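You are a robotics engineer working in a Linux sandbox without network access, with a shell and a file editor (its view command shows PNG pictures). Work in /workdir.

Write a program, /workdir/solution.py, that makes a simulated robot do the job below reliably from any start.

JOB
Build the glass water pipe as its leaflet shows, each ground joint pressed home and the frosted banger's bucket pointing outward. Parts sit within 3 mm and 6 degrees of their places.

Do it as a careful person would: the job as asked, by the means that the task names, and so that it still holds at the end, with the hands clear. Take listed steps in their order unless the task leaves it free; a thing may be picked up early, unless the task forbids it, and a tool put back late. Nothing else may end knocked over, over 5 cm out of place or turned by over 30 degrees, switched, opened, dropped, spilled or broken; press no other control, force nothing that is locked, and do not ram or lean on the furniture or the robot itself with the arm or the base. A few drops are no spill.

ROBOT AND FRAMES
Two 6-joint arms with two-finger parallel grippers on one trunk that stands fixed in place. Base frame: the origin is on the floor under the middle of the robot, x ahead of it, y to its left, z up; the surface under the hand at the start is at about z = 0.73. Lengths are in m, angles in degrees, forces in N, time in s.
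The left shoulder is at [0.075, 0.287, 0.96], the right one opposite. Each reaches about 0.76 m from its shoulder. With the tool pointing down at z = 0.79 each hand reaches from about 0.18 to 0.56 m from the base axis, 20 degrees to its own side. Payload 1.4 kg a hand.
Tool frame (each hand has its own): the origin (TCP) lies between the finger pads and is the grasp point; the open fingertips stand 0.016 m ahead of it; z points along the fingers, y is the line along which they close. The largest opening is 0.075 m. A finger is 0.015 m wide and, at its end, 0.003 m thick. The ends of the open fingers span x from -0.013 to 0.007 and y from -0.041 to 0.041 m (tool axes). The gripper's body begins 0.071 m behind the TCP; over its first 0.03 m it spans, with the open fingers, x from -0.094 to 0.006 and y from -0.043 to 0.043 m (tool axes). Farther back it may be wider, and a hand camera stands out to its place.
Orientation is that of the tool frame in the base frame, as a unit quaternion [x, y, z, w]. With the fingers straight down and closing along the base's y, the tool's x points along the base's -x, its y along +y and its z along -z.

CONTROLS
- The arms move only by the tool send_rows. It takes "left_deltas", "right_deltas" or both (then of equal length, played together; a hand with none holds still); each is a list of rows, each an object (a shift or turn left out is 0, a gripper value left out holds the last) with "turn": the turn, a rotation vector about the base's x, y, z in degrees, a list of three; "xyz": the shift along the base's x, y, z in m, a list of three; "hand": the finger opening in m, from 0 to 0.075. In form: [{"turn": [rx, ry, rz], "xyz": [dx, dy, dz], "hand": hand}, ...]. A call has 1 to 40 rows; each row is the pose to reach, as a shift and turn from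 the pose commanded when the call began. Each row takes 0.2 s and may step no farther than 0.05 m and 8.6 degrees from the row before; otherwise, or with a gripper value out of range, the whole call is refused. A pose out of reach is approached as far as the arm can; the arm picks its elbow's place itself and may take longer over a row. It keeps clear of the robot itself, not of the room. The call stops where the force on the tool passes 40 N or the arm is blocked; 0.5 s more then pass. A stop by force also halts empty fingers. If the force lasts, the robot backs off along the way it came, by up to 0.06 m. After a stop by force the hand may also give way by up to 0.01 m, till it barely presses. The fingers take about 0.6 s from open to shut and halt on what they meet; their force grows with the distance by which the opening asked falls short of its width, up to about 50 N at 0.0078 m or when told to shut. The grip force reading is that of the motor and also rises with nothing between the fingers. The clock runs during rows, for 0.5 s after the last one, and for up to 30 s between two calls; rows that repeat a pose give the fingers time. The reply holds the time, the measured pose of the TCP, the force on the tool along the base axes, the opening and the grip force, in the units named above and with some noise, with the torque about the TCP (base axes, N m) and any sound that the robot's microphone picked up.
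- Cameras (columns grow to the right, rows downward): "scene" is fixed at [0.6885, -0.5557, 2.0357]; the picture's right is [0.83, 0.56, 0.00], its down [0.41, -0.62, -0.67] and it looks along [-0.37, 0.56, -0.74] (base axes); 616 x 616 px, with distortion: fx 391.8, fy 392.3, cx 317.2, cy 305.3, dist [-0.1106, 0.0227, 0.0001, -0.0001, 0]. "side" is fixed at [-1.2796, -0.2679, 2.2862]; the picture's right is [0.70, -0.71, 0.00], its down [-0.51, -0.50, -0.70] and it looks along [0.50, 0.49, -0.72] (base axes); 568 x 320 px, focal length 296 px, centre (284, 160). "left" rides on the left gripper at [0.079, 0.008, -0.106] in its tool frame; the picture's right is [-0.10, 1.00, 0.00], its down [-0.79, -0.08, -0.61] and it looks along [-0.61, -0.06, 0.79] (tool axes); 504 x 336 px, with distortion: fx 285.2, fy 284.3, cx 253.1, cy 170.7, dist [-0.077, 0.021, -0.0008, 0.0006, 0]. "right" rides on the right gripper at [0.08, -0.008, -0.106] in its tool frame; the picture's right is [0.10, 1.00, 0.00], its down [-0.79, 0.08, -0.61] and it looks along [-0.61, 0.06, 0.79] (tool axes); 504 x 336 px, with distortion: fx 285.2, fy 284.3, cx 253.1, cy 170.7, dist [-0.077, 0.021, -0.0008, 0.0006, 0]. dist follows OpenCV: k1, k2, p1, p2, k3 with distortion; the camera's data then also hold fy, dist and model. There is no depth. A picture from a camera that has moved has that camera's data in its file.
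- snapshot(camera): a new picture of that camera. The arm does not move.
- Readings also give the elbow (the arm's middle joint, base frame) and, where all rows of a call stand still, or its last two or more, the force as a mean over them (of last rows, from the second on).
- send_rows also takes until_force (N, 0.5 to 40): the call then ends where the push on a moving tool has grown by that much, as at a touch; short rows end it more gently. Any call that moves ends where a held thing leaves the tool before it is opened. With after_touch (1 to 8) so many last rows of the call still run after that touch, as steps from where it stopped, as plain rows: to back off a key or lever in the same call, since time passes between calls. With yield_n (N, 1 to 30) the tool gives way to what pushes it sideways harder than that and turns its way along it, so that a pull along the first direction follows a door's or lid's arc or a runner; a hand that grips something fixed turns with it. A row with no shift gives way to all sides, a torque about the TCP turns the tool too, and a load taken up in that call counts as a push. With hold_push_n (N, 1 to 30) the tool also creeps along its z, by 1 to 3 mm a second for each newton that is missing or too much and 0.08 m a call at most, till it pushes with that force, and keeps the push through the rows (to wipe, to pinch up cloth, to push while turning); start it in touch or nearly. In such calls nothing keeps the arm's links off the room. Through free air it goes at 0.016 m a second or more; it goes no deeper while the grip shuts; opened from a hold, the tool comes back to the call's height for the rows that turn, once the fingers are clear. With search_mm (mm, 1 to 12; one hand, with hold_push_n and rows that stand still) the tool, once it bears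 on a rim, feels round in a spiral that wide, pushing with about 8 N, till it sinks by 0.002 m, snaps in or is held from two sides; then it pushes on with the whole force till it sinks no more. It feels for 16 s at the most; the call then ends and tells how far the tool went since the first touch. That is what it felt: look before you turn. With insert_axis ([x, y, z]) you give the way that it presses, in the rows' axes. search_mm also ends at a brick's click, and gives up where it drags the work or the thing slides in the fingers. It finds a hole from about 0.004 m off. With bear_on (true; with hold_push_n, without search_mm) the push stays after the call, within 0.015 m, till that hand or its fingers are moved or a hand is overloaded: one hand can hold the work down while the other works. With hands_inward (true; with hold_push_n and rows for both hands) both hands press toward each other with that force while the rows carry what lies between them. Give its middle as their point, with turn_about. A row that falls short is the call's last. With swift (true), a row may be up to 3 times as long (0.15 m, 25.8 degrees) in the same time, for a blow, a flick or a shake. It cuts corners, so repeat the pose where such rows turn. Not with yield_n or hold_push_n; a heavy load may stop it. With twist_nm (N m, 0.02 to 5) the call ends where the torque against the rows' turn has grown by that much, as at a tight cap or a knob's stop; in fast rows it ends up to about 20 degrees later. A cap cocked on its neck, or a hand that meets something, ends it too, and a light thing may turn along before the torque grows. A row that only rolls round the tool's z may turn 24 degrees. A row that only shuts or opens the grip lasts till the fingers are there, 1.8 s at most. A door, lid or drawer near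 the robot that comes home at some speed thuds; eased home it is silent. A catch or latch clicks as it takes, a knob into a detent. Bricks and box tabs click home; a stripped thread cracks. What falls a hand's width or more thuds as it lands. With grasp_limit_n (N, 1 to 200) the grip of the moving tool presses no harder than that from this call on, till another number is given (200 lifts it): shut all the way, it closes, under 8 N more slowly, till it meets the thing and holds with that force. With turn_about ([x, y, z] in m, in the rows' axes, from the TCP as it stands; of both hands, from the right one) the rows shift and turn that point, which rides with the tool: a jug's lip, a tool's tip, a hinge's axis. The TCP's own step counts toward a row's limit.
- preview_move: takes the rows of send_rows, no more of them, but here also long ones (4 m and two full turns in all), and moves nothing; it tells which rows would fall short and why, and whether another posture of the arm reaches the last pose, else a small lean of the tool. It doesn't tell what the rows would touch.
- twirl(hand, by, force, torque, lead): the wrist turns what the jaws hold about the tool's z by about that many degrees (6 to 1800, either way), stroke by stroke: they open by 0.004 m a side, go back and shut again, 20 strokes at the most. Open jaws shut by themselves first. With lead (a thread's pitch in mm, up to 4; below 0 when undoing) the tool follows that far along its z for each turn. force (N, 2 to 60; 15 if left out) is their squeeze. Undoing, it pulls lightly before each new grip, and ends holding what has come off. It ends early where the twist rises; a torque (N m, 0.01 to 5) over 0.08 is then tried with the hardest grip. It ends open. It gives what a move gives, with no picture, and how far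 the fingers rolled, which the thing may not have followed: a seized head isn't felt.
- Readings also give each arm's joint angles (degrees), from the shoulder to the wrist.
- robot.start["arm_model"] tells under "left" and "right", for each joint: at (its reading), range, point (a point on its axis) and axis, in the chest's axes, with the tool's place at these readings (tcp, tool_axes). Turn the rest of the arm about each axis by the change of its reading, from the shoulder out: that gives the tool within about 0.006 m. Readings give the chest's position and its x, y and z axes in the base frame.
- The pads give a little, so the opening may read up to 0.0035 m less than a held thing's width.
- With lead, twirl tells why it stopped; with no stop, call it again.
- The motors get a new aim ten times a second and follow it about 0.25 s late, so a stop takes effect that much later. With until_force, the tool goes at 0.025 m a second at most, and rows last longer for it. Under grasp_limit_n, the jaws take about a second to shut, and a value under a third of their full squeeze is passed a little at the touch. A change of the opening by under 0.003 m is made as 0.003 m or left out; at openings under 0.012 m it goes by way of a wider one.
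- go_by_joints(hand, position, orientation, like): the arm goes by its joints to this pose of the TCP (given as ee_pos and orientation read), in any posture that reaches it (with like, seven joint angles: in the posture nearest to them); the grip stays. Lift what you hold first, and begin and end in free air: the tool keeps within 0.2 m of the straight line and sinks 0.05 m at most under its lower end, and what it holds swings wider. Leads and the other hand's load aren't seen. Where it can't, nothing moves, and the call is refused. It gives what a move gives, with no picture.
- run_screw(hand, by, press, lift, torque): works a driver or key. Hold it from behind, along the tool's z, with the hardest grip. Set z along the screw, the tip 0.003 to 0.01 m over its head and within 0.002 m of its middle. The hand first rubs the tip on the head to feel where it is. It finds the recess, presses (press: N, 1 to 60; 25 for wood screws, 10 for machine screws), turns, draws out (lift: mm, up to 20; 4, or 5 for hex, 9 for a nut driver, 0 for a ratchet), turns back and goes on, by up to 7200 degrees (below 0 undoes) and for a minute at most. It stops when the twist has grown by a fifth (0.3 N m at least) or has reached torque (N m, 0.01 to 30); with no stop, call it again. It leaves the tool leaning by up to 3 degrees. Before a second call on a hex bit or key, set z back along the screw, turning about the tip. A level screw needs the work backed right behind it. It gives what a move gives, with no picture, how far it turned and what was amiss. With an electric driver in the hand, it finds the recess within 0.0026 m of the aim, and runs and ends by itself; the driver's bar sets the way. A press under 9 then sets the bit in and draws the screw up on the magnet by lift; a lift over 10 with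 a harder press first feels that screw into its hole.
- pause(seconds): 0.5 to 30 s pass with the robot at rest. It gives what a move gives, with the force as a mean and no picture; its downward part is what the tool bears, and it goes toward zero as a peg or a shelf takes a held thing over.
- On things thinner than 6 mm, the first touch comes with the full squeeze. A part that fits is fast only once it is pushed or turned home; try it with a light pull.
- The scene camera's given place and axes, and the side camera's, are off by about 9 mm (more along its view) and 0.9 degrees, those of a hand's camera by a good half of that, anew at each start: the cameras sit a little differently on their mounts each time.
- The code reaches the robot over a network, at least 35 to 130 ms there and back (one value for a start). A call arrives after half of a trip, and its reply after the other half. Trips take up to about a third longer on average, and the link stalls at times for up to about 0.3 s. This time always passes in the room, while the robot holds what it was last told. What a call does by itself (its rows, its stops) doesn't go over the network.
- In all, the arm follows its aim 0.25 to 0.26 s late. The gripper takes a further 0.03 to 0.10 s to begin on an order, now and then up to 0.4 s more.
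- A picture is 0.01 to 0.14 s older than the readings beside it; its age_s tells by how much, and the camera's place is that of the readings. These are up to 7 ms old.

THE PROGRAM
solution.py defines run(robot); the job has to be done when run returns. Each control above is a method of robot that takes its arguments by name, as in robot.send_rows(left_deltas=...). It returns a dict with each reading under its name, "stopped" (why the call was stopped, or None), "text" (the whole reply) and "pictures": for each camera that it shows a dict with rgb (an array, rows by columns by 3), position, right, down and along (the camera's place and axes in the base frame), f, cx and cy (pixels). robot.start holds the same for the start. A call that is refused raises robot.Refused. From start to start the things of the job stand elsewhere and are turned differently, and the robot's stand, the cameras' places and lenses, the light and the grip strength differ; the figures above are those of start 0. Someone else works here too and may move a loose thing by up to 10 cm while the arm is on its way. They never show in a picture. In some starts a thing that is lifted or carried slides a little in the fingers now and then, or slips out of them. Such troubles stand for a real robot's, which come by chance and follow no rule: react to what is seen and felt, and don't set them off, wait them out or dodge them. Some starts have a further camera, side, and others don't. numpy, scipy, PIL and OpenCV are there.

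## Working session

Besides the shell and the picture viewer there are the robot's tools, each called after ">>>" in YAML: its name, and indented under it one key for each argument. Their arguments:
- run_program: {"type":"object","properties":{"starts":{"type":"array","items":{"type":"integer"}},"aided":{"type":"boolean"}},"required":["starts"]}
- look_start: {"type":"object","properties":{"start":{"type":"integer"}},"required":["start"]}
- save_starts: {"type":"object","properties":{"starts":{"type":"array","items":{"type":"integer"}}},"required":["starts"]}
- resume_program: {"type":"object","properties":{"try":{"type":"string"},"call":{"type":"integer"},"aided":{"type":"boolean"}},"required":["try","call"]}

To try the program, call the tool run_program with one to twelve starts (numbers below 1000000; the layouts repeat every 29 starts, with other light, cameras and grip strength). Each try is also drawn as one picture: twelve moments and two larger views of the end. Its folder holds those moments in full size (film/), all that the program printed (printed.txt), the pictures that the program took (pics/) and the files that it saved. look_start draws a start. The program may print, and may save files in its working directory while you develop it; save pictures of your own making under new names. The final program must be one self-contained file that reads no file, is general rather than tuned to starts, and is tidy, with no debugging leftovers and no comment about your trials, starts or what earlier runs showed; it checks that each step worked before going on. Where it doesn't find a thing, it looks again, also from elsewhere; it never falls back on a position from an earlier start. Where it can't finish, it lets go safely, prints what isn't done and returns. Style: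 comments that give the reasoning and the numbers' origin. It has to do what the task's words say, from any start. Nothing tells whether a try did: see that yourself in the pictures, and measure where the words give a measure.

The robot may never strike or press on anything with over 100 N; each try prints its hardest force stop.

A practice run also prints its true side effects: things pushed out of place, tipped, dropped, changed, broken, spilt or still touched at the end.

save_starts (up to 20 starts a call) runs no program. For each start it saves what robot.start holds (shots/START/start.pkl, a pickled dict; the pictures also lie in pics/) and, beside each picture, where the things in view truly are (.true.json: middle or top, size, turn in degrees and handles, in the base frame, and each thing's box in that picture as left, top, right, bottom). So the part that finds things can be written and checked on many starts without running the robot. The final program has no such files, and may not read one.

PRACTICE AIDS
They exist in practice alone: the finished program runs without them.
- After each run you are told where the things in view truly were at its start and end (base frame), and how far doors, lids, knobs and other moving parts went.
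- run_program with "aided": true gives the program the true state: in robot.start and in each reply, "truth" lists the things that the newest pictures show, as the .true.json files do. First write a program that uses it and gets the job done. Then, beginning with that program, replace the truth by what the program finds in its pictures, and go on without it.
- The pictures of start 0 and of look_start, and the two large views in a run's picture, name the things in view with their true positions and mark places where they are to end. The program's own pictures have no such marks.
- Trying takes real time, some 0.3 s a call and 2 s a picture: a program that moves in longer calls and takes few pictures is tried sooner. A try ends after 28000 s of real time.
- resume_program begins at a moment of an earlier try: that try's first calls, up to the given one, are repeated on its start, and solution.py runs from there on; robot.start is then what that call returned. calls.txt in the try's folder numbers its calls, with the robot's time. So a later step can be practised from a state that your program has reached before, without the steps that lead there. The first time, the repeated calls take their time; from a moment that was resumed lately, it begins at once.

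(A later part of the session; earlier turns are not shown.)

```bash
cd /workdir && export OMP_NUM_THREADS=1 OPENBLAS_NUM_THREADS=1; ps aux | grep labels | grep -v grep | wc -l; sed -n 1,200p train.py | cut -c1-220; free -m
```

```text
0
import os;os.environ['OMP_NUM_THREADS']=os.environ['OPENBLAS_NUM_THREADS']='1'
import sys,glob,time,pickle,argparse,multiprocessing as mp
from unet import *
cv2.setNumThreads(1)
ap=argparse.ArgumentParser();ap.add_argument('out');ap.add_argument('--init');ap.add_argument('--minutes',type=float,default=30);ap.add_argument('--lr',type=float,default=.012)
ap.add_argument('--procs',type=int,default=1);ap.add_argument('--widths',default='16,24,32,32');ap.add_argument('--val',default='start41');ap.add_argument('--batch',type=int,default=8);ap.add_argument('--quant',type=floa
A=ap.parse_args();S=160
files=sorted(glob.glob('lab/*.png'));val=[f for f in files if any(v in f for v in A.val.split(','))];files=[f for f in files if f not in val]
CW=np.array([1,1,1,1.5,3,2,2,2,2,2,3,2,3,3,2.5],F)
def index(f):
    im=cv2.imread(f,-1);l=im[::4,::4,3];out={}
    for c in range(1,15):
        yx=np.argwhere(l==c)
        if len(yx)>3: out[c]=(yx[np.random.default_rng(0).integers(len(yx),size=16)]*4).astype('i2'),len(yx)
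    return white_of(im[...,:3]),out
cache='/tmp/train_index.pkl';C=pickle.load(open(cache,'rb')) if os.path.exists(cache) else {}
for f in files:
    if (f,os.path.getmtime(f)) not in C: C[f,os.path.getmtime(f)]=index(f)
pickle.dump(C,open(cache,'wb'));IDX=[C[f,os.path.getmtime(f)] for f in files];M=files
byclass={c:np.array([k for k,(_,o) in enumerate(IDX) if c in o]) for c in range(1,15)}
bycum={c:np.cumsum([min(IDX[k][1][c][1],300)**.5 for k in ks]) for c,ks in byclass.items()}
PC=np.array([2.2,.5,.7,.8,7,1,1.3,.7,.7,1,1.3,1.1,1.1,2.6,1.8]);PC/=PC.sum()
EYE=np.r_[np.eye(15,dtype=F),np.zeros((241,15),F)]
def targets(l):
    t=EYE[l[::2,::2]]+EYE[l[1::2,::2]];t+=EYE[l[::2,1::2]];t+=EYE[l[1::2,1::2]];t*=F(.25)
    bad=(l==255);h=np.ascontiguousarray(l[::2,::2]);k=np.ones((3,3),'u1');edge=cv2.dilate(np.where(h==255,0,h).astype('u1'),k)!=cv2.erode(h,k);edge&=h!=255
    w=cv2.dilate(t@CW,k)*(1+2*edge)*~(bad[::2,::2]|bad[1::2,::2]|bad[::2,1::2]|bad[1::2,1::2]);return t,w.astype(F)
def crop(rng,NOISE):
    c=rng.choice(15,p=PC)
    if c==0: k=rng.integers(len(M));ctr=rng.uniform((40,40),(464,296))
    else: k=byclass[c][np.searchsorted(bycum[c],rng.random()*bycum[c][-1])];ctr=IDX[k][1][c][0][rng.integers(16)][::-1]+rng.normal(size=2)*25
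    ctr=np.clip(ctr,(55,55),(449,281));a=rng.normal()*.25 if rng.random()<.75 else rng.uniform(-3.2,3.2);sc=np.exp(rng.uniform(-.3,.25))
    R=sc*np.array([[np.cos(a),-np.sin(a)],[np.sin(a),np.cos(a)]])*(rng.choice((-1,1)),1);T=np.c_[R,ctr-R@(S/2,S/2)];src=cv2.imread(M[k],-1)
    im=cv2.warpAffine(src,T,(S,S),flags=cv2.INTER_CUBIC|cv2.WARP_INVERSE_MAP,borderMode=cv2.BORDER_REPLICATE)[...,:3].astype(F)
    ll=cv2.warpAffine(np.ascontiguousarray(src[...,3]),T,(S,S),flags=cv2.INTER_NEAREST|cv2.WARP_INVERSE_MAP,borderValue=255)
    inside=cv2.warpAffine(np.ones((336,504),'u1'),T,(S,S),flags=cv2.INTER_NEAREST|cv2.WARP_INVERSE_MAP)
    r=rng.random()
    if r<.25: im=cv2.GaussianBlur(im,(0,0),rng.uniform(.4,.9))
    elif r<.45: im=im+F(rng.uniform(0,1))*(im-cv2.GaussianBlur(im,(0,0),1))
    sat=np.exp(rng.normal()*.1);C=(np.eye(3)*sat+(1-sat)/3)*np.exp(rng.normal(size=3)*.035+np.array([1,0,-1])*rng.normal()*.04)
    im=im@C.astype(F);o=rng.integers(256,size=2);im+=NOISE[o[0]:o[0]+S,o[1]:o[1]+S]*F(rng.random()**2*5)
    white=IDX[k][0]*np.exp(rng.normal()*.13);im=(np.maximum(im,0)/F(white))**F(np.exp(rng.normal()*.08))
    return prepare(im,1)*inside[...,None],*targets(ll)
def quantised(P,q):
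    Q={}
    for k,v in P.items():
        st=q*np.sqrt((v**2).mean())*(.3 if k in('in','out','mix') else 1) if v.ndim==4 else 0;Q[k]=(np.round(v/st)*st).astype(F) if st else v
    return Q
def gradient(P,rng,NOISE):
    net=Net(quantised(P,A.quant) if A.quant else P);L=0
    for _ in range(A.batch):
        x,t,w=crop(rng,NOISE);p=softmax(net.forward(x[None]))[0]
        L+=-((t*np.log(p+1e-7))@np.ones(15,F)*w).mean()/A.batch;p-=t;p*=(w/F(w.size))[...,None];net.backward(p[None])
    return net.G,L
def validate(P):
    I=np.zeros(15);U=np.zeros(15);L=0
    for f in val[::max(1,len(val)//40)]:
        im=cv2.imread(f,-1);p=infer(P,im[...,:3]);t,w=targets(im[...,3]);m=w>0;I+=np.minimum(p,t)[m].sum(0);U+=np.maximum(p,t)[m].sum(0)
    return ' '.join('%.0f'%x for x in 1000*I/(U+1e-9))
def polar(G):
    X=G/(np.linalg.norm(G)+1e-9);tr=X.shape[0]>X.shape[1];X=X.T if tr else X
    for _ in range(5): B=X@X.T;X=3.4445*X+(-4.775*B+2.0315*B@B)@X
    return X.T if tr else X
def worker(conn,seed):
    rng=np.random.default_rng(seed);N=noise(rng)
    while True: conn.send(gradient(conn.recv(),rng,N))
def noise(rng): return (rng.normal(size=(256+S,256+S,3))*.6+rng.normal(size=(256+S,256+S,1))*.8).astype(F)
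rng=np.random.default_rng(int(time.time()));N=noise(rng);P=pickle.load(open(A.init,'rb')) if A.init else init(rng,tuple(map(int,A.widths.split(','))))
print('params',sum(v.size for v in P.values()),'pictures',len(files),len(val),flush=True);conns=[]
for k in range(A.procs-1): a,b=mp.Pipe();mp.Process(target=worker,args=(b,rng.integers(1e9)),daemon=True).start();conns.append(a)
m={k:np.zeros_like(v) for k,v in P.items()};v2={k:np.zeros_like(v) for k,v in P.items()};t0=time.time();step=0;Ls=[];nxt=.02
while (u:=(time.time()-t0)/60/A.minutes)<1:
    for c in conns: c.send(P)
    G,L=gradient(P,rng,N)
    for c in conns:
        g,l=c.recv();L=(L+l)/2
        for k in G: G[k]+=g[k]
    step+=1;Ls.append(L);lr=A.lr*min(1,step/100)*min(1,(1-u)/.75+.01);nrm=np.sqrt(sum((g**2).sum() for g in G.values()));avg=nrm if step==1 else .98*avg+.02*min(nrm,2*avg)
    for k in P:
        g=G[k]*F(min(1,1.5*avg/nrm));m[k]=F(.9)*m[k]+F(.1)*g
        if g.ndim==4 and k!='out': P[k]*=F(1-lr*A.wd);P[k]-=(lr*polar((.9*m[k]+.1*g).reshape(-1,g.shape[-1])).reshape(g.shape)).astype(F)
        else: v2[k]=F(.99)*v2[k]+F(.01)*g*g;P[k]-=(lr*.2*m[k]/(np.sqrt(v2[k]/(1-.99**step))+1e-8)).astype(F)
    if u>nxt: nxt+=.1;print('%.2f'%u,step,'loss %.4f'%np.mean(Ls),validate(quantised(P,A.quant) if A.quant else P),flush=True);Ls=[];pickle.dump(P,open(A.out+'.part','wb'))
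pickle.dump(P,open(A.out,'wb'));print('end',step,validate(quantised(P,A.quant) if A.quant else P))
               total        used        free      shared  buff/cache   available
Mem:            3984         420        3152          13         697        3564
Swap:              0           0           0
```

```bash
cd /workdir && (nohup python3 train.py net/v5.pkl --init net/v4.pkl --minutes 75 --procs 2 --lr 0.006 --val 018_start1046 > net/v5.log 2>&1 &) ; export OMP_NUM_THREADS=1 OPENBLAS_NUM_THREADS=1; python3 - <<'E'
p='src/65_eyes.py';s=open(p).read()
s=s.replace("def leaning(part, sights)","def at_any_tilt(part, sights)").replace("self.leaning(body, sights)","self.at_any_tilt(body, sights)")
s=s.replace('"""A part that has fallen may lean on anything: stacks of poses at every tilt, where most of the sights cross."""','"""A part that has fallen may lean on anything: stacks of poses for the spots where most of the sights cross."""')
open(p,'w').write(s)
p='src/40_kit.py';s=open(p).read()
s=s.replace('''# The leaflet's steps 2 to 6.''','''# The heights over its seat at which a part can land on the socket's rim: with its foot, a downstem also with its cone.
LEDGES = {name: [depth * MM] + [21 * MM] * name.endswith("downstem") for name, (_, _, depth) in SEATS.items()}
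# The leaflet's steps 2 to 6.''')
open(p,'w').write(s)
p='src/70_task.py';s=open(p).read()
s=s.replace("least=0.66 - 0.02 * count","least=0.68 - 0.03 * count")
a=s.index("    def line_up(");b=s.index("    def at_seat(")
s=s[:a]+'''    def line_up(self, part, goal, cameras, ledge, offset):
        """Bring the part to 4 mm over the ledge, down a funnel that narrows as the aim improves.
        Tells whether the base stayed in its place."""
        for _ in range(4):
            if not self.watch_joint(part, cameras):
                return False
            miss = self.miss(part) - offset
            aside = length(miss[:2])
            height = (CLEAR_HEIGHTS[part.name] if aside > 2.5 * MM and miss[2] > CLEAR_HEIGHTS[part.name] else ledge) + 4 * MM
            near = miss[2] < ledge + 12 * MM and aside < 2.5 * MM
            target = self.over_seat(part, goal, offset + (height + (0 if near else 4 * MM)) * UP)
            if not self.hands.settle(part.parent, target, 0.6 * MM) or near:
                break
        return True

    def enter(self, part, goal, cameras, ledge):
        """Lower the part past a ledge into the socket, and tell whether it went in. If it lands on the rim, it is
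        lifted and tried again, offset by the miss that the cameras show, or else to each side in turn."""
        arm, offset, snaps = part.parent, np.zeros(3), self.hands.snaps
        for attempt in range(5):
            if not self.line_up(part, goal, cameras, ledge, offset):
                break
            hovering = self.hands.aim[arm]
            self.lower(part, self.world.seat(part), max(ledge - 0.012, 0))
            self.watch(part, cameras)
            miss = self.miss(part)
            if miss[2] < ledge - min(6.5 * MM, ledge / 2) and length(miss[:2]) < 6 * MM or self.hands.snaps > snaps:
                return True
            self.eyes.doubt(self.world.base, 0.5)
            self.hands.aim_for(arm, hovering)
            self.glide(arm, shifted(arm.pose, 6 * MM * UP))
            side = 1.5 * MM * np.array([np.cos(attempt * 2.4), np.sin(attempt * 2.4), 0])
            offset = offset - 0.7 * miss * (1, 1, 0) if 1.2 * MM < length(miss[:2]) < 4 * MM and attempt % 2 == 0 else side
        return False

    def withdraw(self, part):
        """Lift the part straight up by 25 mm, or for as far as it takes to get it out of its socket."""
        miss = self.miss(part)
        rise = CLEAR_HEIGHTS[part.name] + 0.02 - miss[2] if length(miss[:2]) < 0.02 else 0
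        self.hands.glide(part.parent, shifted(part.parent.pose, max(rise, 0.025) * UP), stride=0.008)

    def insert(self, part, goal):
        """Get the part into its socket, with a fresh look for the base before another go. Gives the watching arms."""
        for _ in range(3):
            cameras = self.present(part, goal)
            if cameras and all(self.enter(part, goal, cameras, ledge) for ledge in LEDGES[part.name]):
                return cameras
            self.withdraw(part)
            self.park(part.parent)
            self.locate(self.world.base)
        raise Setback("its foot did not find the socket")

    def press_home(self, part, goal, push):
        """Lower the part to its seat and press with growing force until the joint snaps home. Gives that force."""
        arm, hands, snaps = part.parent, self.hands, self.hands.snaps
        if self.miss(part)[2] > 8 * MM:
            hands.glide(arm, self.over_seat(part, goal, 5 * MM * UP), stride=0.005, still=3)
        if hands.force(arm)[2] < TOUCH:
            self.lower(part, self.world.seat(part), -4 * MM)
        rest, resting, lags = hands.aim[arm], hands.force(arm)[2], lag_per_newton(arm.points, arm.axes, part.pose[:3, 3])
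        most, force = min(6 if part.name in DROP_IN else 30, push, MOST_LAG / abs(lags).max()), resting
        while hands.snaps == snaps and force < most - 1:
            force = min(force + 4, most)
            if not hands.aim_for(arm, rest + (force - resting) * lags, stride=0.003, still=3):
                break
        hands.aim_for(arm, arm.q, stride=0.008)  # aimed at where they are, the joints neither push nor pull
        return force

    def join(self, part, move, in_socket):
        """Make the joint, let go and check the result. A ground joint is home when it has been heard to snap,
        or else when it sits right after a second and firm push."""
        snaps, self.attempt = self.hands.snaps, move.goal @ move.grip
        cameras = [move.arm] if in_socket else self.insert(part, move.goal)
        force = 0
        if not self.faces_out(part, part.pose, 4):
            self.lower(part, self.world.seat(part), 2 * MM)  # once it has snapped home, it cannot be turned
        elif self.hands.snaps == snaps:
            force = self.press_home(part, move.goal, move.push)
        self.eyes.doubt(self.world.base, 0.7)
        snapped = self.hands.snaps > snaps
        if not snapped and not (self.watch_joint(part, cameras) and self.at_seat(part)):
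            raise Setback("it does not go down into its socket")
        self.leave_in_socket(part)
        views = self.eyes.look(*cameras)
        part.missed = not self.eyes.confirm(part, views) and not snapped
        if snapped or in_socket and force > FIRM_PUSH and self.sits_right(part):
            self.home.add(part)
        self.audit(views)

'''+s[b:]
s=s.replace('''                    self.hands.glide(arm, shifted(arm.pose, 0.03 * UP))
                    self.park(self.other(arm))''','''                    self.withdraw(part)
                    self.park(self.other(arm))''')
open(p,'w').write(s)
E
for s in 1174 1161 1165 1176 1166 1188 1187; do echo == $s; grep "PRINT" runs/020_start$s/log.txt | grep -v "on purpose" | cut -c1-150; done
```

```text
== 1174
 584  900.6 PRINT bowl lid: there is no clear way
 619  951.6 PRINT bowl lid: there is no clear way
 661 1013.5 PRINT left [] clock 1013 cpu 151 real 2372 pics 227
== 1161
 147  249.9 PRINT long downstem: something is in the hand's way
 217  364.2 PRINT long downstem: it does not go down into its socket
 554  935.1 PRINT frosted banger: there is no clear way
 694 1209.4 PRINT frosted banger: it has not gone home
1266 2092.1 PRINT left [] clock 2092 cpu 338 real 4353 pics 395
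== 1165
 136  224.3 PRINT long downstem: it does not go down into its socket
 252  407.6 PRINT long downstem: it does not go down into its socket
 670 1057.9 PRINT short downstem: it does not go down into its socket
1083 1633.7 PRINT straight mouthpiece: it has not gone home
1129 1711.9 PRINT left [] clock 1711 cpu 242 real 3725 pics 348
== 1176
 130  187.1 PRINT long downstem: something is in the hand's way
 398  601.0 PRINT blue chamber: the arm was stopped on its way
 828 1161.8 PRINT left [] clock 1161 cpu 155 real 2666 pics 263
== 1166
 498  754.4 PRINT short downstem: something is in the hand's way
 832 1257.4 PRINT left [] clock 1257 cpu 197 real 2746 pics 273
== 1188
 170  261.6 PRINT long downstem: it does not go down into its socket
 216  337.9 PRINT long downstem: it does not go down into its socket
 727 1058.3 PRINT round bowl: the fingers did not close on it as planned
 909 1318.2 PRINT left [] clock 1318 cpu 164 real 3139 pics 298
== 1187
 123  204.2 PRINT first diffuser: there is no clear way
 168  325.0 PRINT long downstem: long downstem not found
 252  513.3 PRINT long downstem: long downstem not found
 298  648.1 PRINT long downstem: long downstem not found
 324  719.1 PRINT long downstem: something is in the hand's way
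 330  738.4 PRINT long downstem: there is no clear way
 331  749.0 PRINT left ['long downstem', 'blue chamber', 'frosted banger', 'small ash catcher', 'second diffuser', 'banger liner', 'short downstem', '
```

```bash
cd /workdir && f(){ awk -v a=$2 -v b=$3 '$1>=a && $1<=b' runs/020_start$1/log.txt | cut -c1-210; }; f 1174 560 625; echo; f 1161 128 150; echo; f 1176 112 132;
```

```text
 561  867.0     look l+r 0.4s ag 0.90 err/short downstem[0.5 -0.1 -1.3] tilt true 0 est 1.9 left [-2.1 0.4 45.6] pag 0.88 inhand [5.5 -0.3 21.7]
 566  870.7     look l+r 0.4s ag 0.93 err/short downstem[0.7 0.3 -0.5] tilt true 2 est 1.0 left [-1.1 0.8 26.2] pag 0.89 inhand [5.6 -0.3 21.8]
 571  875.1     look l+r 0.4s ag 0.92 err/short downstem[-0.2 0.3 -1.0] tilt true 2 est 0.2 left [0.3 -0.3 8.7] pag 0.90 inhand [5.5 -0.3 22.1]
 571  875.1   press_home round bowl
 573  878.9       play l 5 F [ 2.8 -1.6  3.4] op 29.6 
 574  880.5       play l 5 F [ 2.5 -1.2  6.5] op 29.6 
 575  882.8       play l 8 F [ 1.3 -0.3  6.8] op 29.6 
 576  885.0       play l 8 F [-0.   0.1 10.6] op 29.6 
 577  887.3       play l 8 F [-0.7  0.8 14.5] op 29.3 heard: snap
 582  893.0     look l+r 0.4s ag 0.93 err/short downstem[-0.1 -0.0 -0.4] tilt true 0 est 0.1 left [0.1 0.0 0.4] pag 0.93
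 583  897.6 ===== bowl lid on left rack
 583  897.6   plan 0.4s right seat merit 3.94 grip [-2.7 -3.8 35.0] w 13+18 tilt 0->0 pick yaw 65 pitch 25 put yaw 45 pitch 24
 583  897.6   take bowl lid
 583  897.6       route right None
 584  900.6       route right None
 584  900.6 PRINT bowl lid: there is no clear way
 584  900.6   recover bowl lid
 584  900.6 ===== straight mouthpiece on right rack
 584  900.6   plan 0.9s right seat merit 4.21 grip [-0.0 -0.0 97.0] w 40+18 tilt 0->0 pick yaw -10 pitch 25 put yaw 30 pitch 24
 584  900.6   take straight mouthpiece
 586  903.5     look r 0.1s ag 0.94 err/right rack[-0.3 -0.7 -0.0] tilt true 0 est 0.2
 590  907.0     look r 0.1s ag 0.96 err/right rack[-0.3 -0.6 -0.0] tilt true 0 est 0.2
 594  912.0       play r 5 F [-0.  -0.1 -0. ] op 39.1 
 595  913.6   present straight mouthpiece
 597  917.7     look r 0.2s ag 0.89 err/green chamber[0.1 -0.1 0.5] tilt true 1 est 0.6 left [-0.6 -3.0 39.3] pag 0.79 inhand [16.7 0.5 42.2]
 598  922.1   enter straight mouthpiece
 600  922.1     look l+r 0.5s ag 0.77 err/green chamber[0.2 -0.1 0.6] tilt true 1 est 1.7 left [-1.5 -3.6 39.2] pag 0.85 inhand [16.7 0.5 42.3]
 603  924.0     look l+r 0.4s ag 0.78 err/green chamber[0.1 -0.4 0.3] tilt true 0 est 0.3 left [0.9 -0.8 28.6] pag 0.85 inhand [16.5 0.5 42.4]
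 607  927.6     look l+r 0.4s ag 0.86 err/green chamber[0.0 0.7 0.1] tilt true 1 est 0.2 left [-1.2 0.4 10.4] pag 0.86 inhand [16.6 0.5 42.4]
 607  927.6   press_home straight mouthpiece
 609  931.6       play r 5 F [1.4 1.3 2.9] op 39.1 
 610  933.1       play r 4 F [1.8 1.4 4.1] op 39.1 
 611  935.7       play r 10 F [-0.3 -0.4  5.9] op 39.1 
 612  938.4       play r 10 F [-1.8 -1.6  8.3] op 39.1 
 613  941.0       play r 10 F [-1.3 -1.4 12.4] op 39.1 heard: snap
 618  947.0     look l+r 0.4s ag 0.91 err/green chamber[-0.2 -0.1 0.4] tilt true 0 est 0.3 left [-0.0 -0.1 -0.2] pag 0.90
 619  951.6 ===== bowl lid on left rack
 619  951.6   plan 0.4s right seat merit 3.68 grip [-0.4 -4.6 35.0] w 13+18 tilt 0->0 pick yaw 95 pitch 25 put yaw 62 pitch 24
 619  951.6   take bowl lid
 619  951.6       route right None
 619  951.6 PRINT bowl lid: there is no clear way
 619  951.6   recover bowl lid
 620  954.9 ===== bowl lid on left rack
 620  954.9   plan 0.4s left seat merit 3.51 grip [1.6 2.3 32.0] w 13+18 tilt 0->0 pick yaw -114 pitch 14 put yaw -27 pitch 14
 620  954.9   take bowl lid
 622  959.4     look l 0.2s ag 0.86 err/left rack[-0.3 -0.2 0.2] tilt true 0 est 0.6
 625  962.2     look l 0.2s ag 0.88 err/left rack[-0.2 -0.2 0.2] tilt true 0 est 0.6

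 131  203.2     look l+r 0.5s
 131  203.2   find long downstem False 2.2s 
 135  211.7     look l+r 0.4s
 135  211.7   find long downstem True 3.2s [1.3 -0.3 0.4 0.2]
 135  211.7   examine long downstem
 137  221.6     look l 0.2s ag 0.94 err[1.0 -0.5 0.9 0.9] tilt true 85 est 84.0
 137  221.6   find long downstem True 0.6s [0.7 -1.2 2.0 0.8]
 139  228.5     look l 0.2s ag 0.87 err[1.2 -0.0 1.0 0.8] tilt true 85 est 84.0
 139  228.5   find long downstem True 1.0s [1.1 -0.3 0.7 0.6]
 139  228.5   plan none 2.2s
 139  228.5   plan 2.3s left table [366.4 -168.6 736.1] merit 2.62 grip [10.6 0.0 74.8] w 23+7 tilt 84->84 pick yaw 15 pitch 9 put yaw -54 pitch 9
 139  228.5   take long downstem
 139  228.5       route left -1.8
 140  239.3       route left -1.8
 142  244.6     look l 0.2s ag 0.73 err[1.4 -0.0 0.6 0.5] tilt true 85 est 84.5
 145  247.5     look l 0.2s ag 0.95 err[1.4 -0.1 0.6 0.6] tilt true 85 est 84.4
 147  249.9       settle False [2.2 2.3 -21.3]
 147  249.9 PRINT long downstem: something is in the hand's way
 147  249.9   recover long downstem
 147  249.9       route left 0.4
 148  254.7 ===== long downstem on None
 148  254.7   examine long downstem
 150  258.0     look l 0.2s ag 0.91 err[1.5 -0.1 0.5 0.6] tilt true 85 est 84.3
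 150  258.0   find long downstem True 0.6s [2.2 -0.1 -0.7 1.3]

 112  153.8     look l+r 0.4s
 116  159.1     look l+r 0.4s
 120  164.1     look l+r 0.4s
 120  164.1   find long downstem True 2.1s [0.5 0.9 0.8 3.0]
 120  164.1   examine long downstem
 122  169.8     look l 0.3s ag 0.92 err[0.5 0.7 0.5 1.8] tilt true 85 est 83.0
 122  169.8   find long downstem True 0.6s [0.9 0.2 -1.4 -1.0]
 124  175.0     look l 0.2s ag 0.89 err[-0.2 1.1 0.8 0.9] tilt true 85 est 83.9
 124  175.0   find long downstem True 1.0s [0.1 1.2 0.6 0.8]
 124  175.0   plan 2.3s left table [337.5 227.0 736.1] merit 2.84 grip [10.6 0.0 62.2] w 23+18 tilt 84->84 pick yaw -67 pitch 20 put yaw -86 pitch 20
 124  175.0   take long downstem
 126  183.2     look l 0.3s ag 0.93 err[0.3 0.9 0.3 0.1] tilt true 85 est 84.9
 130  187.1       settle False [-3.4 0.4 -2.8]
 130  187.1 PRINT long downstem: something is in the hand's way
 130  187.1   recover long downstem
 132  192.7 ===== long downstem on None
 132  192.7   examine long downstem
```

```bash
cd /workdir && export OMP_NUM_THREADS=1 OPENBLAS_NUM_THREADS=1; cat > t_route.py <<'E'
"""t_route.py run n part : plan and route from the state before call n"""
from devload import *
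R=load(sys.argv[1]);rec=R['rec'];w=World();n=int(sys.argv[2]);restore(w,rec[n-1]['before'] if n<=len(rec) else R['end']);P=Planner(w);p=w.bodies[sys.argv[3]]
def why(arm,pose,op):
    out={'all':P.room(arm,pose[None],op)[0],'no other arm':P.room(arm,pose[None],op,sweep=())[0]}
    for b in w.known_bodies():
        r=P.room(arm,pose[None],op,ignore=[b])[0]
        if r>out['all']+1e-4: out['without '+b.name]=r
    return {k:round(float(v)*1e3,1) for k,v in out.items()},'margin %.1f'%(joint_margin(arm.reading_at(pose))/DEG)
print({a.name:np.round(a.pose[:3,3],3) for a in w.arms.values()},p.name,np.round(p.centre,3),getattr(p.parent,'name',None))
if isinstance(p.parent,Arm):
    arm=p.parent;print('here',why(arm,arm.pose,arm.opening));g=eval(sys.argv[4]);print('goal',why(arm,g,arm.opening),P.route(arm,g,arm.opening,-.002) is not None)
else:
    m=P.next_move(p,SPARE) or P.next_move(p,LEAST_SPARE);arm=m.arm;g=backed_off(p.pose@m.grip);op=max(arm.opening,m.width+m.spare)
    print(arm.name,m.merit,m.to_seat,'op',op,'here',why(arm,arm.pose,op),'goal',np.round(g[:3,3],3),why(arm,g,op),why(arm,g,m.width+m.spare),[P.route(arm,g,op,-.002) is not None for _ in range(4)])
E
python3 t_route.py 020_start1174 585 "bowl lid"; python3 t_route.py 020_start1161 141 "long downstem";  python3 t_route.py 020_start1187 331 "long downstem"; f(){ awk -v a=$2 -v b=$3 '$1>=a && $1<=b' runs/020_start$1/log.txt | cut -c1-210; }; f 1187 60 124
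```

```text
{'left': array([0.3 , 0.33, 1.02]), 'right': array([ 0.301, -0.33 ,  1.018])} bowl lid [0.268 0.223 0.764] left rack
right 3.9436987698281416 True op 0.0749 here ({'all': 35.0, 'no other arm': 40.0}, 'margin 27.0') goal [0.258 0.199 0.831] ({'all': -8.6, 'no other arm': 13.3}, 'margin 19.3') ({'all': -8.6, 'no other arm': 13.3}, 'margin 19.3') [False, False, False, False]
{'left': array([0.563, 0.278, 0.877]), 'right': array([ 0.301, -0.332,  1.021])} long downstem [0.556 0.245 0.739] None
left 2.6054889364950875 False op 0.0749 here ({'all': 35.0, 'no other arm': 40.0}, 'margin 7.6') goal [0.516 0.234 0.803] ({'all': -1.8, 'no other arm': -1.8, 'without short downstem': 27.0}, 'margin 23.3') ({'all': 18.8, 'no other arm': 18.8, 'without short downstem': 27.0}, 'margin 23.3') [True, True, True, True]
{'left': array([0.472, 0.082, 0.851]), 'right': array([ 0.3  , -0.329,  1.019])} long downstem [0.511 0.12  0.761] None
  64   95.3     look l+r 0.3s ag 0.89 err/base[0.2 0.2 -0.1] tilt true 0 est 0.5 left [0.0 -0.0 0.4] pag 0.88
  65   99.5 ===== long downstem on left rack
  65   99.5   plan 2.0s left seat merit 4.86 grip [-0.0 -0.0 79.0] w 23+18 tilt 0->0 pick yaw -22 pitch 14 put yaw -40 pitch 15
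  65   99.5   take long downstem
  67  104.1     look l 0.2s ag 0.92 err/left rack[0.2 0.4 -0.1] tilt true 0 est 0.1
  70  107.0     look l 0.2s ag 0.94 err/left rack[0.2 0.4 -0.1] tilt true 0 est 0.1
  71  109.5       play l 5 F [-0.5  0.3  0. ] op 21.9 
  72  111.1   present long downstem
  72  111.1       route left None
  73  113.5   DROP long downstem [469.4 122.8 813.9]
  75  117.1 PRINT long downstem: dropped on purpose
  75  117.1   recover long downstem
  78  123.1 ===== first diffuser on None
  78  123.1   survey 
  82  126.8     look l+r 0.3s
  86  131.9     look l+r 0.3s
  90  136.9     look l+r 0.3s
  90  136.9   find first diffuser True 1.3s [0.2 0.8 0.8 0.2]
  90  136.9   examine first diffuser
  92  142.7     look l 0.2s ag 0.92 err[0.7 1.1 0.9 -0.0] tilt true 98 est 98.0
  92  142.7   find first diffuser True 0.4s [0.8 1.3 1.2 -0.1]
  94  149.4     look l 0.2s ag 0.90 err[0.4 -0.6 1.0 0.0] tilt true 98 est 98.0
  94  149.4   find first diffuser True 0.8s [0.5 0.7 -0.1 -0.2]
  94  149.4   plan 5.3s right table [268.2 230.5 734.3] merit 2.88 grip [10.6 -0.0 39.2] w 12+18 tilt 98->19 pick yaw -63 pitch -23 put yaw 77 pitch 56
  94  149.4   take first diffuser
  94  149.4       route right None
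  97  163.5     look r 0.2s ag 0.82 err[0.6 0.3 -0.3 0.3] tilt true 98 est 97.6
 100  166.4     look r 0.1s ag 0.83 err[0.4 0.5 -0.2 0.6] tilt true 98 est 97.3
 104  171.3       play r 5 F [ 0.8  0.4 -0.4] op 11.8 
 106  172.9     look r 0.1s ag 0.90 err[-0.5 0.8 2.3 3.3] tilt true 99 est 95.2 inhand [12.0 0.3 15.6]
 106  172.9   set_down first diffuser
 108  180.2     look r 0.1s ag 0.76 err[-0.1 -2.0 -0.1 2.5] tilt true 23 est 20.1 inhand [12.2 0.3 15.4]
 112  183.1     look r 0.2s ag 0.89 err[-0.1 -2.0 -0.8 1.3] tilt true 22 est 20.5 inhand [12.5 0.4 15.1]
 118  191.5   examine first diffuser
 120  193.6     look l 0.2s ag 0.08 err[-3.8 -9.6 -3.2] tilt true 0 est 19.3
 120  193.6     confirm first diffuser False 0.08
 120  193.6   find first diffuser True 0.5s [-0.4 0.4 -0.3]
 122  198.2     look l 0.2s ag 0.78 err[0.2 0.8 -0.2] tilt true 0 est 0.8
 122  198.2   find first diffuser True 0.9s [-0.1 0.3 -0.6]
 122  198.2   plan 1.6s right seat merit 4.15 grip [-0.5 -2.5 50.4] w 12+18 tilt 0->0 pick yaw 77 pitch 24 put yaw -1 pitch 25
 122  198.2   take first diffuser
 122  198.2       route right None
 123  204.2       route right None
 123  204.2 PRINT first diffuser: there is no clear way
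 123  204.2   recover first diffuser
 124  209.6 ===== long downstem on None
 124  209.6   survey Traceback (most recent call last):
  File "/workdir/t_route.py", line 14, in <module>
    m=P.next_move(p,SPARE) or P.next_move(p,LEAST_SPARE);arm=m.arm;g=backed_off(p.pose@m.grip);op=max(arm.opening,m.width+m.spare)
                                                             ^^^^^
AttributeError: 'NoneType' object has no attribute 'arm'
```

```bash
cd /workdir && f(){ awk -v a=$2 -v b=$3 '$1>=a && $1<=b' runs/020_start$1/log.txt | cut -c1-230; }; f 1176 385 400; echo; f 1165 900 1129 | grep -v "look\|find\|examine"; echo; f 1161 480 760 | grep -v "look\|examine\|find"
```

```text
 385  578.6     look l 0.2s ag 0.85 err[-0.7 1.0 0.0 0.8] tilt true 90 est 89.1
 385  578.6   find blue chamber True 1.1s [-0.3 0.4 -0.5 -0.8]
 385  578.6   plan 2.3s left seat merit 3.74 grip [0.0 0.0 71.7] w 37+18 tilt 90->0 pick yaw 77 pitch -25 put yaw -11 pitch 65
 385  578.6   take blue chamber
 388  589.1     look l 0.2s ag 0.90 err[-0.5 0.4 0.0 -1.4] tilt true 90 est 91.6
 391  591.7     look l 0.2s ag 0.93 err[-0.6 0.4 0.2 -1.6] tilt true 90 est 91.8
 395  596.2       play l 5 F [0.8 2.6 5.9] op 38.1 
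 396  597.7   present blue chamber
 398  601.0       play l 23 F [-0.2  0.  -0. ] op 0.0 
 398  601.0 PRINT blue chamber: the arm was stopped on its way
 398  601.0   recover blue chamber

 901 1383.9   plan 0.2s left seat merit 3.71 grip [-6.2 1.2 34.0] w 13+18 tilt 0->0 pick yaw -11 pitch 35 put yaw 6 pitch 34
 901 1383.9   take bowl lid
 908 1393.5       play l 5 F [-0.3  0.3  0.3] op 12.6 
 909 1395.0   present bowl lid
 912 1403.3   enter bowl lid
 928 1413.8       play l 6 F [ 2.9 -1.5  3. ] op 12.6 
 929 1415.2       play l 4 F [ 2.6 -1.   1.7] op 12.6 
 931 1415.2   press_home bowl lid
 932 1417.0       play l 4 F [ 1.8 -1.   3. ] op 12.6 
 933 1418.3       play l 4 F [ 1.7 -0.9  4.4] op 12.6 
 934 1420.4       play l 7 F [-3.8  1.3  1.8] op 12.6 
 941 1425.7     confirm bubble cap False 0.00
 942 1430.4 ===== straight mouthpiece on None
 942 1430.4   survey 
 958 1456.7   plan 1.2s right table [314.3 -70.9 748.4] merit 3.25 grip [5.4 -0.0 54.1] w 32+18 tilt 94->89 pick yaw 26 pitch 20 put yaw 58 pitch 25
 958 1456.7   take straight mouthpiece
 967 1469.6       settle True [0.8 -1.3 3.8]
 968 1471.8       play r 5 F [-0.6 -0.4 -0. ] op 31.1 
 970 1473.4   set_down straight mouthpiece
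 978 1485.7       play r 4 F [-1.8 -2.   4.2] op 31.1 
 984 1495.8     confirm straight mouthpiece True 0.69
 984 1495.8   plan 0.6s right seat merit 3.73 grip [5.8 -0.0 58.2] w 32+18 tilt 89->0 pick yaw 58 pitch -14 put yaw 36 pitch 74
 984 1495.8   take straight mouthpiece
 993 1508.1       settle True [2.1 1.8 3.0]
 996 1511.2       play r 5 F [1.2 1.1 0.1] op 31.1 
 997 1512.8   present straight mouthpiece
1000 1520.6   enter straight mouthpiece
1014 1529.6   press_home straight mouthpiece
1017 1534.7       play r 5 F [-3.4 -2.7  3.7] op 31.1 
1026 1548.7   plan 0.8s left seat merit 1.18 grip [0.0 0.0 95.0] w 40+18 tilt 0->0 pick yaw -25 pitch 45 put yaw -23 pitch 44
1026 1548.7   take straight mouthpiece
1026 1548.7       route left None
1034 1562.0       play l 5 F [ 0.8 -0.5  0.7] op 39.2 
1034 1562.0   press_home straight mouthpiece
1036 1565.3       play l 5 F [ 0.4 -0.2  2.9] op 39.2 
1037 1566.7       play l 4 F [ 0.8 -0.5  5.4] op 38.9 
1039 1572.4       play l 8 F [-2.9  1.2  6.6] op 38.9 
1044 1578.7     confirm bubble cap False 0.00
1044 1578.7     confirm bowl lid False 0.00
1044 1578.7   plan 0.8s left seat merit 1.17 grip [-0.0 0.0 95.0] w 40+18 tilt 0->0 pick yaw -21 pitch 44 put yaw -23 pitch 44
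1044 1578.7   take straight mouthpiece
1053 1587.3       settle True [0.4 0.9 3.4]
1054 1589.6       play l 5 F [ 0.5 -0.4 -0. ] op 38.4 
1054 1589.6   press_home straight mouthpiece
1056 1592.3       play l 4 F [ 2.  -1.1  3.8] op 38.4 
1063 1605.9     confirm bubble cap False 0.00
1063 1605.9     confirm bowl lid False 0.00
1063 1605.9   plan 0.8s left seat merit 1.17 grip [-0.0 0.0 95.0] w 40+18 tilt 0->0 pick yaw -32 pitch 44 put yaw -23 pitch 44
1063 1605.9   take straight mouthpiece
1073 1616.2       play l 5 F [-0.1  0.2 -0. ] op 39.5 
1073 1616.2   press_home straight mouthpiece
1074 1617.8       play l 5 F [ 2.  -0.   3.2] op 39.5 
1076 1620.5       play l 4 F [ 0.6 -0.   4.8] op 39.5 
1078 1626.9       play l 11 F [ 0.   0.7 10.3] op 39.5 
1080 1629.8     confirm straight mouthpiece True 0.68
1083 1633.7     confirm bubble cap False 0.00
1083 1633.7     confirm bowl lid False 0.00
1083 1633.7 PRINT straight mouthpiece: it has not gone home
1083 1633.7   recover straight mouthpiece
1084 1637.2 ===== straight mouthpiece on green chamber
1084 1637.2   plan 0.8s left seat merit 1.55 grip [-0.0 -0.0 95.7] w 40+18 tilt 0->0 pick yaw 0 pitch 44 put yaw -53 pitch 44
1084 1637.2   take straight mouthpiece
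1094 1649.2       play l 5 F [ 0.7 -0.5  0.6] op 39.5 
1094 1649.2   press_home straight mouthpiece
1095 1650.5       play l 4 F [ 2.8 -2.   3. ] op 39.5 
1096 1651.9       play l 4 F [ 2.  -1.5  3.5] op 39.5 
1097 1653.2       play l 4 F [ 1.1 -0.8  4.9] op 39.5 
1104 1666.5     confirm bubble cap False 0.00
1104 1666.5   plan 0.6s left seat merit 1.34 grip [-0.0 0.0 95.0] w 40+18 tilt 1->0 pick yaw -53 pitch 44 put yaw -53 pitch 44
1104 1666.5   take straight mouthpiece
1114 1678.2       play l 5 F [-2.1  0.7  0.1] op 38.1 
1114 1678.2   press_home straight mouthpiece
1115 1679.5       play l 4 F [ 2.5 -0.8  3.4] op 38.1 
1116 1680.9       play l 4 F [ 2.6 -0.6  3.9] op 38.1 
1118 1687.5       play l 13 F [-1.2  0.4  9.6] op 38.1 
1119 1689.4       play l 7 F [-0.1  0.8 11.1] op 38.1 heard: snap
1123 1695.8     confirm bowl lid False 0.00
1123 1695.8   inspect 
1127 1703.6     confirm bubble cap True 0.67
1127 1703.6     confirm bowl lid True 0.65
1129 1711.9 PRINT left [] clock 1711 cpu 242 real 3725 pics 348

 483  800.3   plan 8.0s right table [375.3 118.3 730.0] merit 3.34 grip [0.0 -16.0 44.8] w 11+18 tilt 0->0 pick yaw 90 pitch 15 put yaw 49 pitch 15
 483  800.3   take frosted banger
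 489  818.6       settle True [-2.3 -0.2 -3.2]
 499  828.6       play r 5 F [ 0.   0.1 -0.2] op 10.1 
 501  830.3   set_down frosted banger
 512  845.9       play r 4 F [1.  0.4 3.6] op 10.1 
 516  853.1     confirm frosted banger False 0.10
 518  862.7     confirm frosted banger False 0.03
 518  862.7   extra
 518  862.7   -> aim_at False
 520  873.2     confirm frosted banger False 0.42
 524  877.4     confirm frosted banger True 0.65
 530  885.9     confirm frosted banger True 0.69
 530  885.9   extra done
 530  885.9   plan 5.7s left seat merit 3.53 grip [-0.0 -10.0 44.8] w 11+18 tilt 23->0 pick yaw -124 pitch 17 put yaw -93 pitch 35
 530  885.9   take frosted banger
 530  885.9       route left None
 539  906.3       play l 5 F [-0.1  0.4  0.7] op 9.8 
 540  908.0   present frosted banger
 543  916.4   extra
 545  923.8     confirm frosted banger True 0.64
 549  927.3     confirm frosted banger True 0.63
 553  930.9     confirm frosted banger True 0.51
 553  930.9   extra done
 553  930.9   present frosted banger
 553  930.9       route left None
 554  935.1       route left None
 554  935.1 PRINT frosted banger: there is no clear way
 554  935.1   recover frosted banger
 555  936.4   set_down frosted banger
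 559  947.9     confirm frosted banger True 0.59
 561  951.0       play l 5 F [-0.3  0.5  3. ] op 9.8 
 562  952.5       play l 4 F [-0.   0.7  3.2] op 9.8 
 563  954.0       play l 4 F [-0.3  1.   4.3] op 9.8 
 566  961.6 ===== frosted banger on None
 568  964.4     confirm frosted banger True 0.47
 570  969.9     confirm frosted banger False 0.19
 570  969.9   plan 7.7s left table [373.2 33.8 730.0] merit 3.31 grip [0.0 -10.0 44.8] w 11+18 tilt 20->0 pick yaw -104 pitch 7 put yaw -77 pitch 25
 570  969.9   take frosted banger
 570  969.9       route left None
 581  997.0       play l 5 F [-0.6  1.1  0.5] op 9.8 
 583  998.7     confirm frosted banger True 0.60
 583  998.7   set_down frosted banger
 587 1003.1     confirm frosted banger True 0.53
 593 1011.5     confirm frosted banger False 0.37
 595 1017.8     confirm frosted banger True 0.51
 595 1017.8   plan 9.1s left table [315.7 101.7 730.0] merit 3.35 grip [-0.0 -10.0 44.8] w 11+18 tilt 22->0 pick yaw -73 pitch 5 put yaw -81 pitch 25
 595 1017.8   take frosted banger
 604 1042.7       play l 5 F [ 1.2 -1.3 -0.1] op 10.1 
 606 1044.3     confirm frosted banger True 0.67
 606 1044.3   set_down frosted banger
 608 1046.7     confirm frosted banger True 0.61
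 609 1048.4       settle True [-0.7 0.2 -3.7]
 610 1048.4     confirm frosted banger True 0.56
 613 1053.3       play l 4 F [-1.   0.4  3.6] op 10.1 
 617 1058.0     confirm frosted banger True 0.45
 619 1065.5     confirm frosted banger False 0.18
 619 1065.5   plan 8.6s left table [315.8 159.0 730.0] merit 3.32 grip [0.0 -10.0 44.8] w 11+18 tilt 20->0 pick yaw -77 pitch 6 put yaw -68 pitch 25
 619 1065.5   take frosted banger
 627 1089.5       play l 5 F [ 0.4 -0.4  0.5] op 9.8 
 629 1091.1     confirm frosted banger True 0.62
 629 1091.1   set_down frosted banger
 631 1093.5     confirm frosted banger True 0.55
 633 1095.3     confirm frosted banger True 0.70
 636 1099.8       play l 5 F [-0.1  0.5  4.2] op 9.8 
 640 1105.1     confirm frosted banger False 0.36
 642 1112.0     confirm frosted banger True 0.48
 642 1112.0   plan 8.7s left table [363.9 53.8 730.0] merit 3.38 grip [0.0 -10.0 44.8] w 11+18 tilt 21->0 pick yaw -67 pitch 3 put yaw -104 pitch 25
 642 1112.0   take frosted banger
 644 1129.9     confirm frosted banger True 0.60
 644 1129.9     confirm frosted banger True 0.60
 651 1138.7       play l 5 F [-0.   0.4 -0.2] op 10.1 
 653 1140.3     confirm frosted banger True 0.57
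 653 1140.3   set_down frosted banger
 655 1143.1     confirm frosted banger True 0.56
 658 1145.7     confirm frosted banger True 0.56
 661 1150.3       play l 4 F [0.3 0.3 3.3] op 10.1 
 665 1155.5     confirm frosted banger False 0.12
 667 1162.2   plan 8.3s right table [416.1 -14.4 730.0] merit 3.33 grip [0.0 -16.0 44.8] w 11+18 tilt 21->0 pick yaw 75 pitch 46 put yaw 25 pitch 25
 667 1162.2   take frosted banger
 667 1162.2       route right None
 680 1190.3       play r 5 F [-0.3 -0.3  0.1] op 10.1 
 682 1192.0   set_down frosted banger
 684 1195.3     confirm frosted banger True 0.54
 687 1198.3     confirm frosted banger True 0.67
 690 1203.2       play r 4 F [-0.2 -0.   2.6] op 10.1 
 692 1206.1       play r 4 F [-1.6 -1.5  4.6] op 10.1 
 694 1209.4 PRINT frosted banger: it has not gone home
 694 1209.4   recover frosted banger
 694 1209.4       route right 3.5
 695 1213.6 ===== frosted banger on None
 697 1216.7     confirm frosted banger False 0.04
 699 1222.0     confirm frosted banger True 0.47
 699 1222.0   plan 7.8s left table [347.1 167.1 730.1] merit 3.05 grip [-0.0 -8.4 50.6] w 11+18 tilt 20->1 pick yaw -148 pitch -6 put yaw -67 pitch 15
 699 1222.0   take frosted banger
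 699 1222.0       route left None
 704 1243.7       settle True [-0.2 -0.1 3.3]
 710 1249.8       play l 5 F [ 0.4 -0.6  0.3] op 10.1 
 712 1251.5     confirm frosted banger True 0.67
 712 1251.5   set_down frosted banger
 714 1255.7     confirm frosted banger True 0.57
 717 1258.3     confirm frosted banger True 0.71
 721 1264.0       play l 4 F [-0.3  0.5  5. ] op 10.1 
 725 1269.3     confirm frosted banger False 0.31
 727 1275.5     confirm frosted banger True 0.62
 727 1275.5   plan 7.3s left table [387.6 56.3 730.1] merit 3.32 grip [-0.0 -10.0 44.8] w 11+18 tilt 22->1 pick yaw -67 pitch 3 put yaw -110 pitch 25
 727 1275.5   take frosted banger
 735 1297.5       play l 5 F [-1.   0.6  0.2] op 10.1 
 737 1299.2     confirm frosted banger True 0.70
 737 1299.2   set_down frosted banger
 739 1302.1     confirm frosted banger True 0.60
 743 1305.5     confirm frosted banger True 0.58
 745 1308.6       play l 5 F [0.2 0.  2.5] op 10.1 
 746 1310.1       play l 4 F [-0.8  0.6  4.3] op 10.1 
 750 1315.0     confirm frosted banger False 0.37
 752 1321.3   plan 5.1s right seat merit 3.21 grip [-0.0 -13.4 49.7] w 11+18 tilt 21->0 pick yaw 68 pitch 56 put yaw 86 pitch 35
 752 1321.3   take frosted banger
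 752 1321.3       route right None
```

```bash
cd /workdir && export OMP_NUM_THREADS=1 OPENBLAS_NUM_THREADS=1; python3 - <<'E'
import glob,re,collections
S=collections.defaultdict(list)
for f in sorted(glob.glob('runs/01[789]_*/log.txt')+glob.glob('runs/020_*/log.txt')):
    part=None;pitch=None;prev=0
    for l in open(f):
        if m:=re.search(r'===== (.*) on',l): part=m[1]
        if m:=re.search(r'plan .* seat .*put yaw \S+ pitch (\S+)',l): pitch=int(m[1]);prev=0
        if m:=re.search(r'play . \d+ F \[(.*?)\]',l):
            F=list(map(float,m[1].split()))
            if 'snap' in l: S[part].append((F[2],prev,pitch,f[5:8]+f[14:18]))
            prev=F[2]
for p,v in S.items():
    v.sort();print(p,len(v),'F',[round(x[0]) for x in v],'\n   not at',sorted(round(x[1]) for x in v)[-8:],'pitch',collections.Counter(5*round(x[2]/5) for x in v).most_common())
print([x for x in S['straight mouthpiece']])
E
python3 - <<'E'
import glob,pickle,numpy as np
B={}
for f in glob.glob('/workdir/shots/*/pics/*scene*.true.json')+glob.glob('/workdir/shots/*/*scene*.true.json'):
    import json
    d=json.load(open(f));d=d if isinstance(d,list) else d.get('things',d)
    for t in d:
        if isinstance(t,dict) and t.get('name')=='pipe base': B[int(f.split('/')[3].replace('start',''))]=t.get('centre') or t
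print(len(B));print(sorted((round(v[0],3),round(v[1],3)) for v in B.values()))
E
```

```text
reclaim catcher 46 F [10, 11, 11, 11, 12, 12, 12, 13, 13, 13, 13, 13, 14, 14, 14, 14, 14, 14, 14, 14, 14, 14, 14, 14, 14, 14, 14, 15, 15, 15, 15, 15, 15, 15, 15, 15, 15, 15, 15, 15, 15, 15, 16, 16, 16, 16] 
   not at [11, 12, 12, 12, 12, 12, 12, 13] pitch [(15, 21), (25, 21), (55, 3), (65, 1)]
long downstem 45 F [10, 11, 11, 12, 12, 12, 12, 13, 13, 13, 13, 13, 14, 14, 14, 14, 14, 14, 14, 14, 14, 14, 14, 14, 15, 15, 15, 15, 15, 15, 15, 15, 15, 15, 15, 15, 15, 15, 15, 15, 15, 15, 16, 16, 16] 
   not at [11, 11, 12, 12, 12, 12, 12, 12] pitch [(15, 35), (25, 4), (45, 3), (5, 2), (65, 1)]
blue chamber 40 F [11, 11, 11, 12, 12, 12, 12, 12, 13, 13, 13, 13, 13, 13, 13, 13, 13, 13, 13, 13, 13, 13, 14, 14, 14, 14, 14, 14, 14, 14, 14, 14, 14, 14, 14, 14, 14, 15, 15, 16] 
   not at [10, 10, 10, 11, 11, 11, 11, 11] pitch [(15, 19), (25, 10), (35, 10), (45, 1)]
frosted banger 38 F [4, 5, 6, 7, 9, 9, 9, 10, 10, 10, 10, 10, 10, 10, 10, 10, 10, 10, 10, 11, 11, 11, 11, 11, 11, 12, 12, 13, 13, 13, 13, 14, 14, 14, 14, 14, 15, 15] 
   not at [10, 10, 10, 10, 10, 10, 10, 10] pitch [(15, 13), (5, 9), (25, 6), (45, 5), (35, 4), (20, 1)]
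small ash catcher 41 F [10, 11, 11, 12, 12, 12, 12, 12, 12, 13, 13, 13, 13, 13, 13, 13, 13, 13, 13, 14, 14, 14, 14, 14, 14, 14, 14, 14, 14, 14, 14, 14, 15, 15, 15, 15, 15, 15, 15, 16, 16] 
   not at [11, 11, 11, 12, 12, 12, 12, 12] pitch [(15, 34), (25, 3), (55, 3), (35, 1)]
short downstem 35 F [10, 11, 12, 12, 12, 12, 12, 13, 13, 13, 13, 13, 13, 13, 13, 14, 14, 14, 14, 14, 14, 14, 14, 14, 14, 14, 14, 14, 14, 15, 15, 15, 16, 16, 16] 
   not at [11, 11, 11, 11, 12, 12, 12, 12] pitch [(15, 23), (25, 8), (35, 4)]
green chamber 33 F [10, 10, 11, 12, 12, 13, 13, 13, 13, 13, 13, 13, 13, 13, 13, 13, 13, 14, 14, 14, 14, 14, 14, 14, 14, 14, 14, 14, 14, 15, 15, 16, 16] 
   not at [11, 11, 11, 11, 11, 11, 12, 12] pitch [(25, 20), (15, 10), (35, 2), (45, 1)]
round bowl 32 F [11, 12, 12, 12, 12, 12, 12, 12, 13, 13, 13, 13, 13, 13, 13, 13, 13, 14, 14, 14, 14, 14, 14, 14, 14, 14, 15, 15, 15, 15, 15, 15] 
   not at [11, 11, 11, 11, 11, 11, 11, 12] pitch [(15, 15), (25, 13), (35, 4)]
straight mouthpiece 30 F [8, 8, 9, 10, 10, 11, 11, 11, 12, 12, 12, 12, 12, 12, 12, 12, 12, 12, 12, 13, 13, 13, 13, 13, 13, 13, 13, 14, 14, 15] 
   not at [10, 11, 11, 11, 11, 11, 11, 11] pitch [(35, 21), (25, 5), (45, 4)]
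[(8.2, 3.6, 45, '0181046'), (8.3, 8.0, 35, '0181049'), (9.1, 3.7, 45, '0201188'), (9.9, 3.6, 44, '0191112'), (10.2, 6.9, 35, '0191121'), (10.8, 10.7, 35, '0191111'), (10.8, 11.0, 35, '0181044'), (11.1, 9.6, 44, '0201165'), (11.5, 9.7, 24, '0191105'), (11.6, 8.5, 35, '0191124'), (11.6, 8.8, 24, '0191127'), (11.7, 7.7, 34, '0181045'), (11.8, 8.4, 35, '0201177'), (11.8, 9.1, 35, '0181072'), (11.9, 10.5, 25, '0181058'), (12.1, 8.6, 35, '0191115'), (12.1, 9.7, 34, '0181055'), (12.4, 8.3, 24, '0201174'), (12.5, 9.0, 35, '0181051'), (12.6, 7.5, 34, '0191110'), (12.6, 10.8, 35, '0181050'), (12.8, 10.8, 34, '0171021'), (12.9, 8.4, 35, '0191114'), (12.9, 9.1, 34, '0201166'), (13.0, 10.6, 34, '0201161'), (13.3, 9.7, 24, '0181068'), (13.4, 10.9, 35, '0181067'), (13.8, 7.2, 35, '0191123'), (14.1, 10.7, 35, '0201176'), (15.1, 9.9, 35, '0191128')]
19
[(0.398, -0.03), (0.398, -0.03), (0.398, 0.02), (0.398, 0.02), (0.398, 0.02), (0.398, 0.02), (0.398, 0.07), (0.398, 0.07), (0.448, -0.08), (0.448, -0.03), (0.448, -0.03), (0.448, -0.03), (0.448, 0.02), (0.448, 0.07), (0.498, 0.07), (0.498, 0.07), (0.498, 0.07), (0.498, 0.12), (0.498, 0.12)]
```

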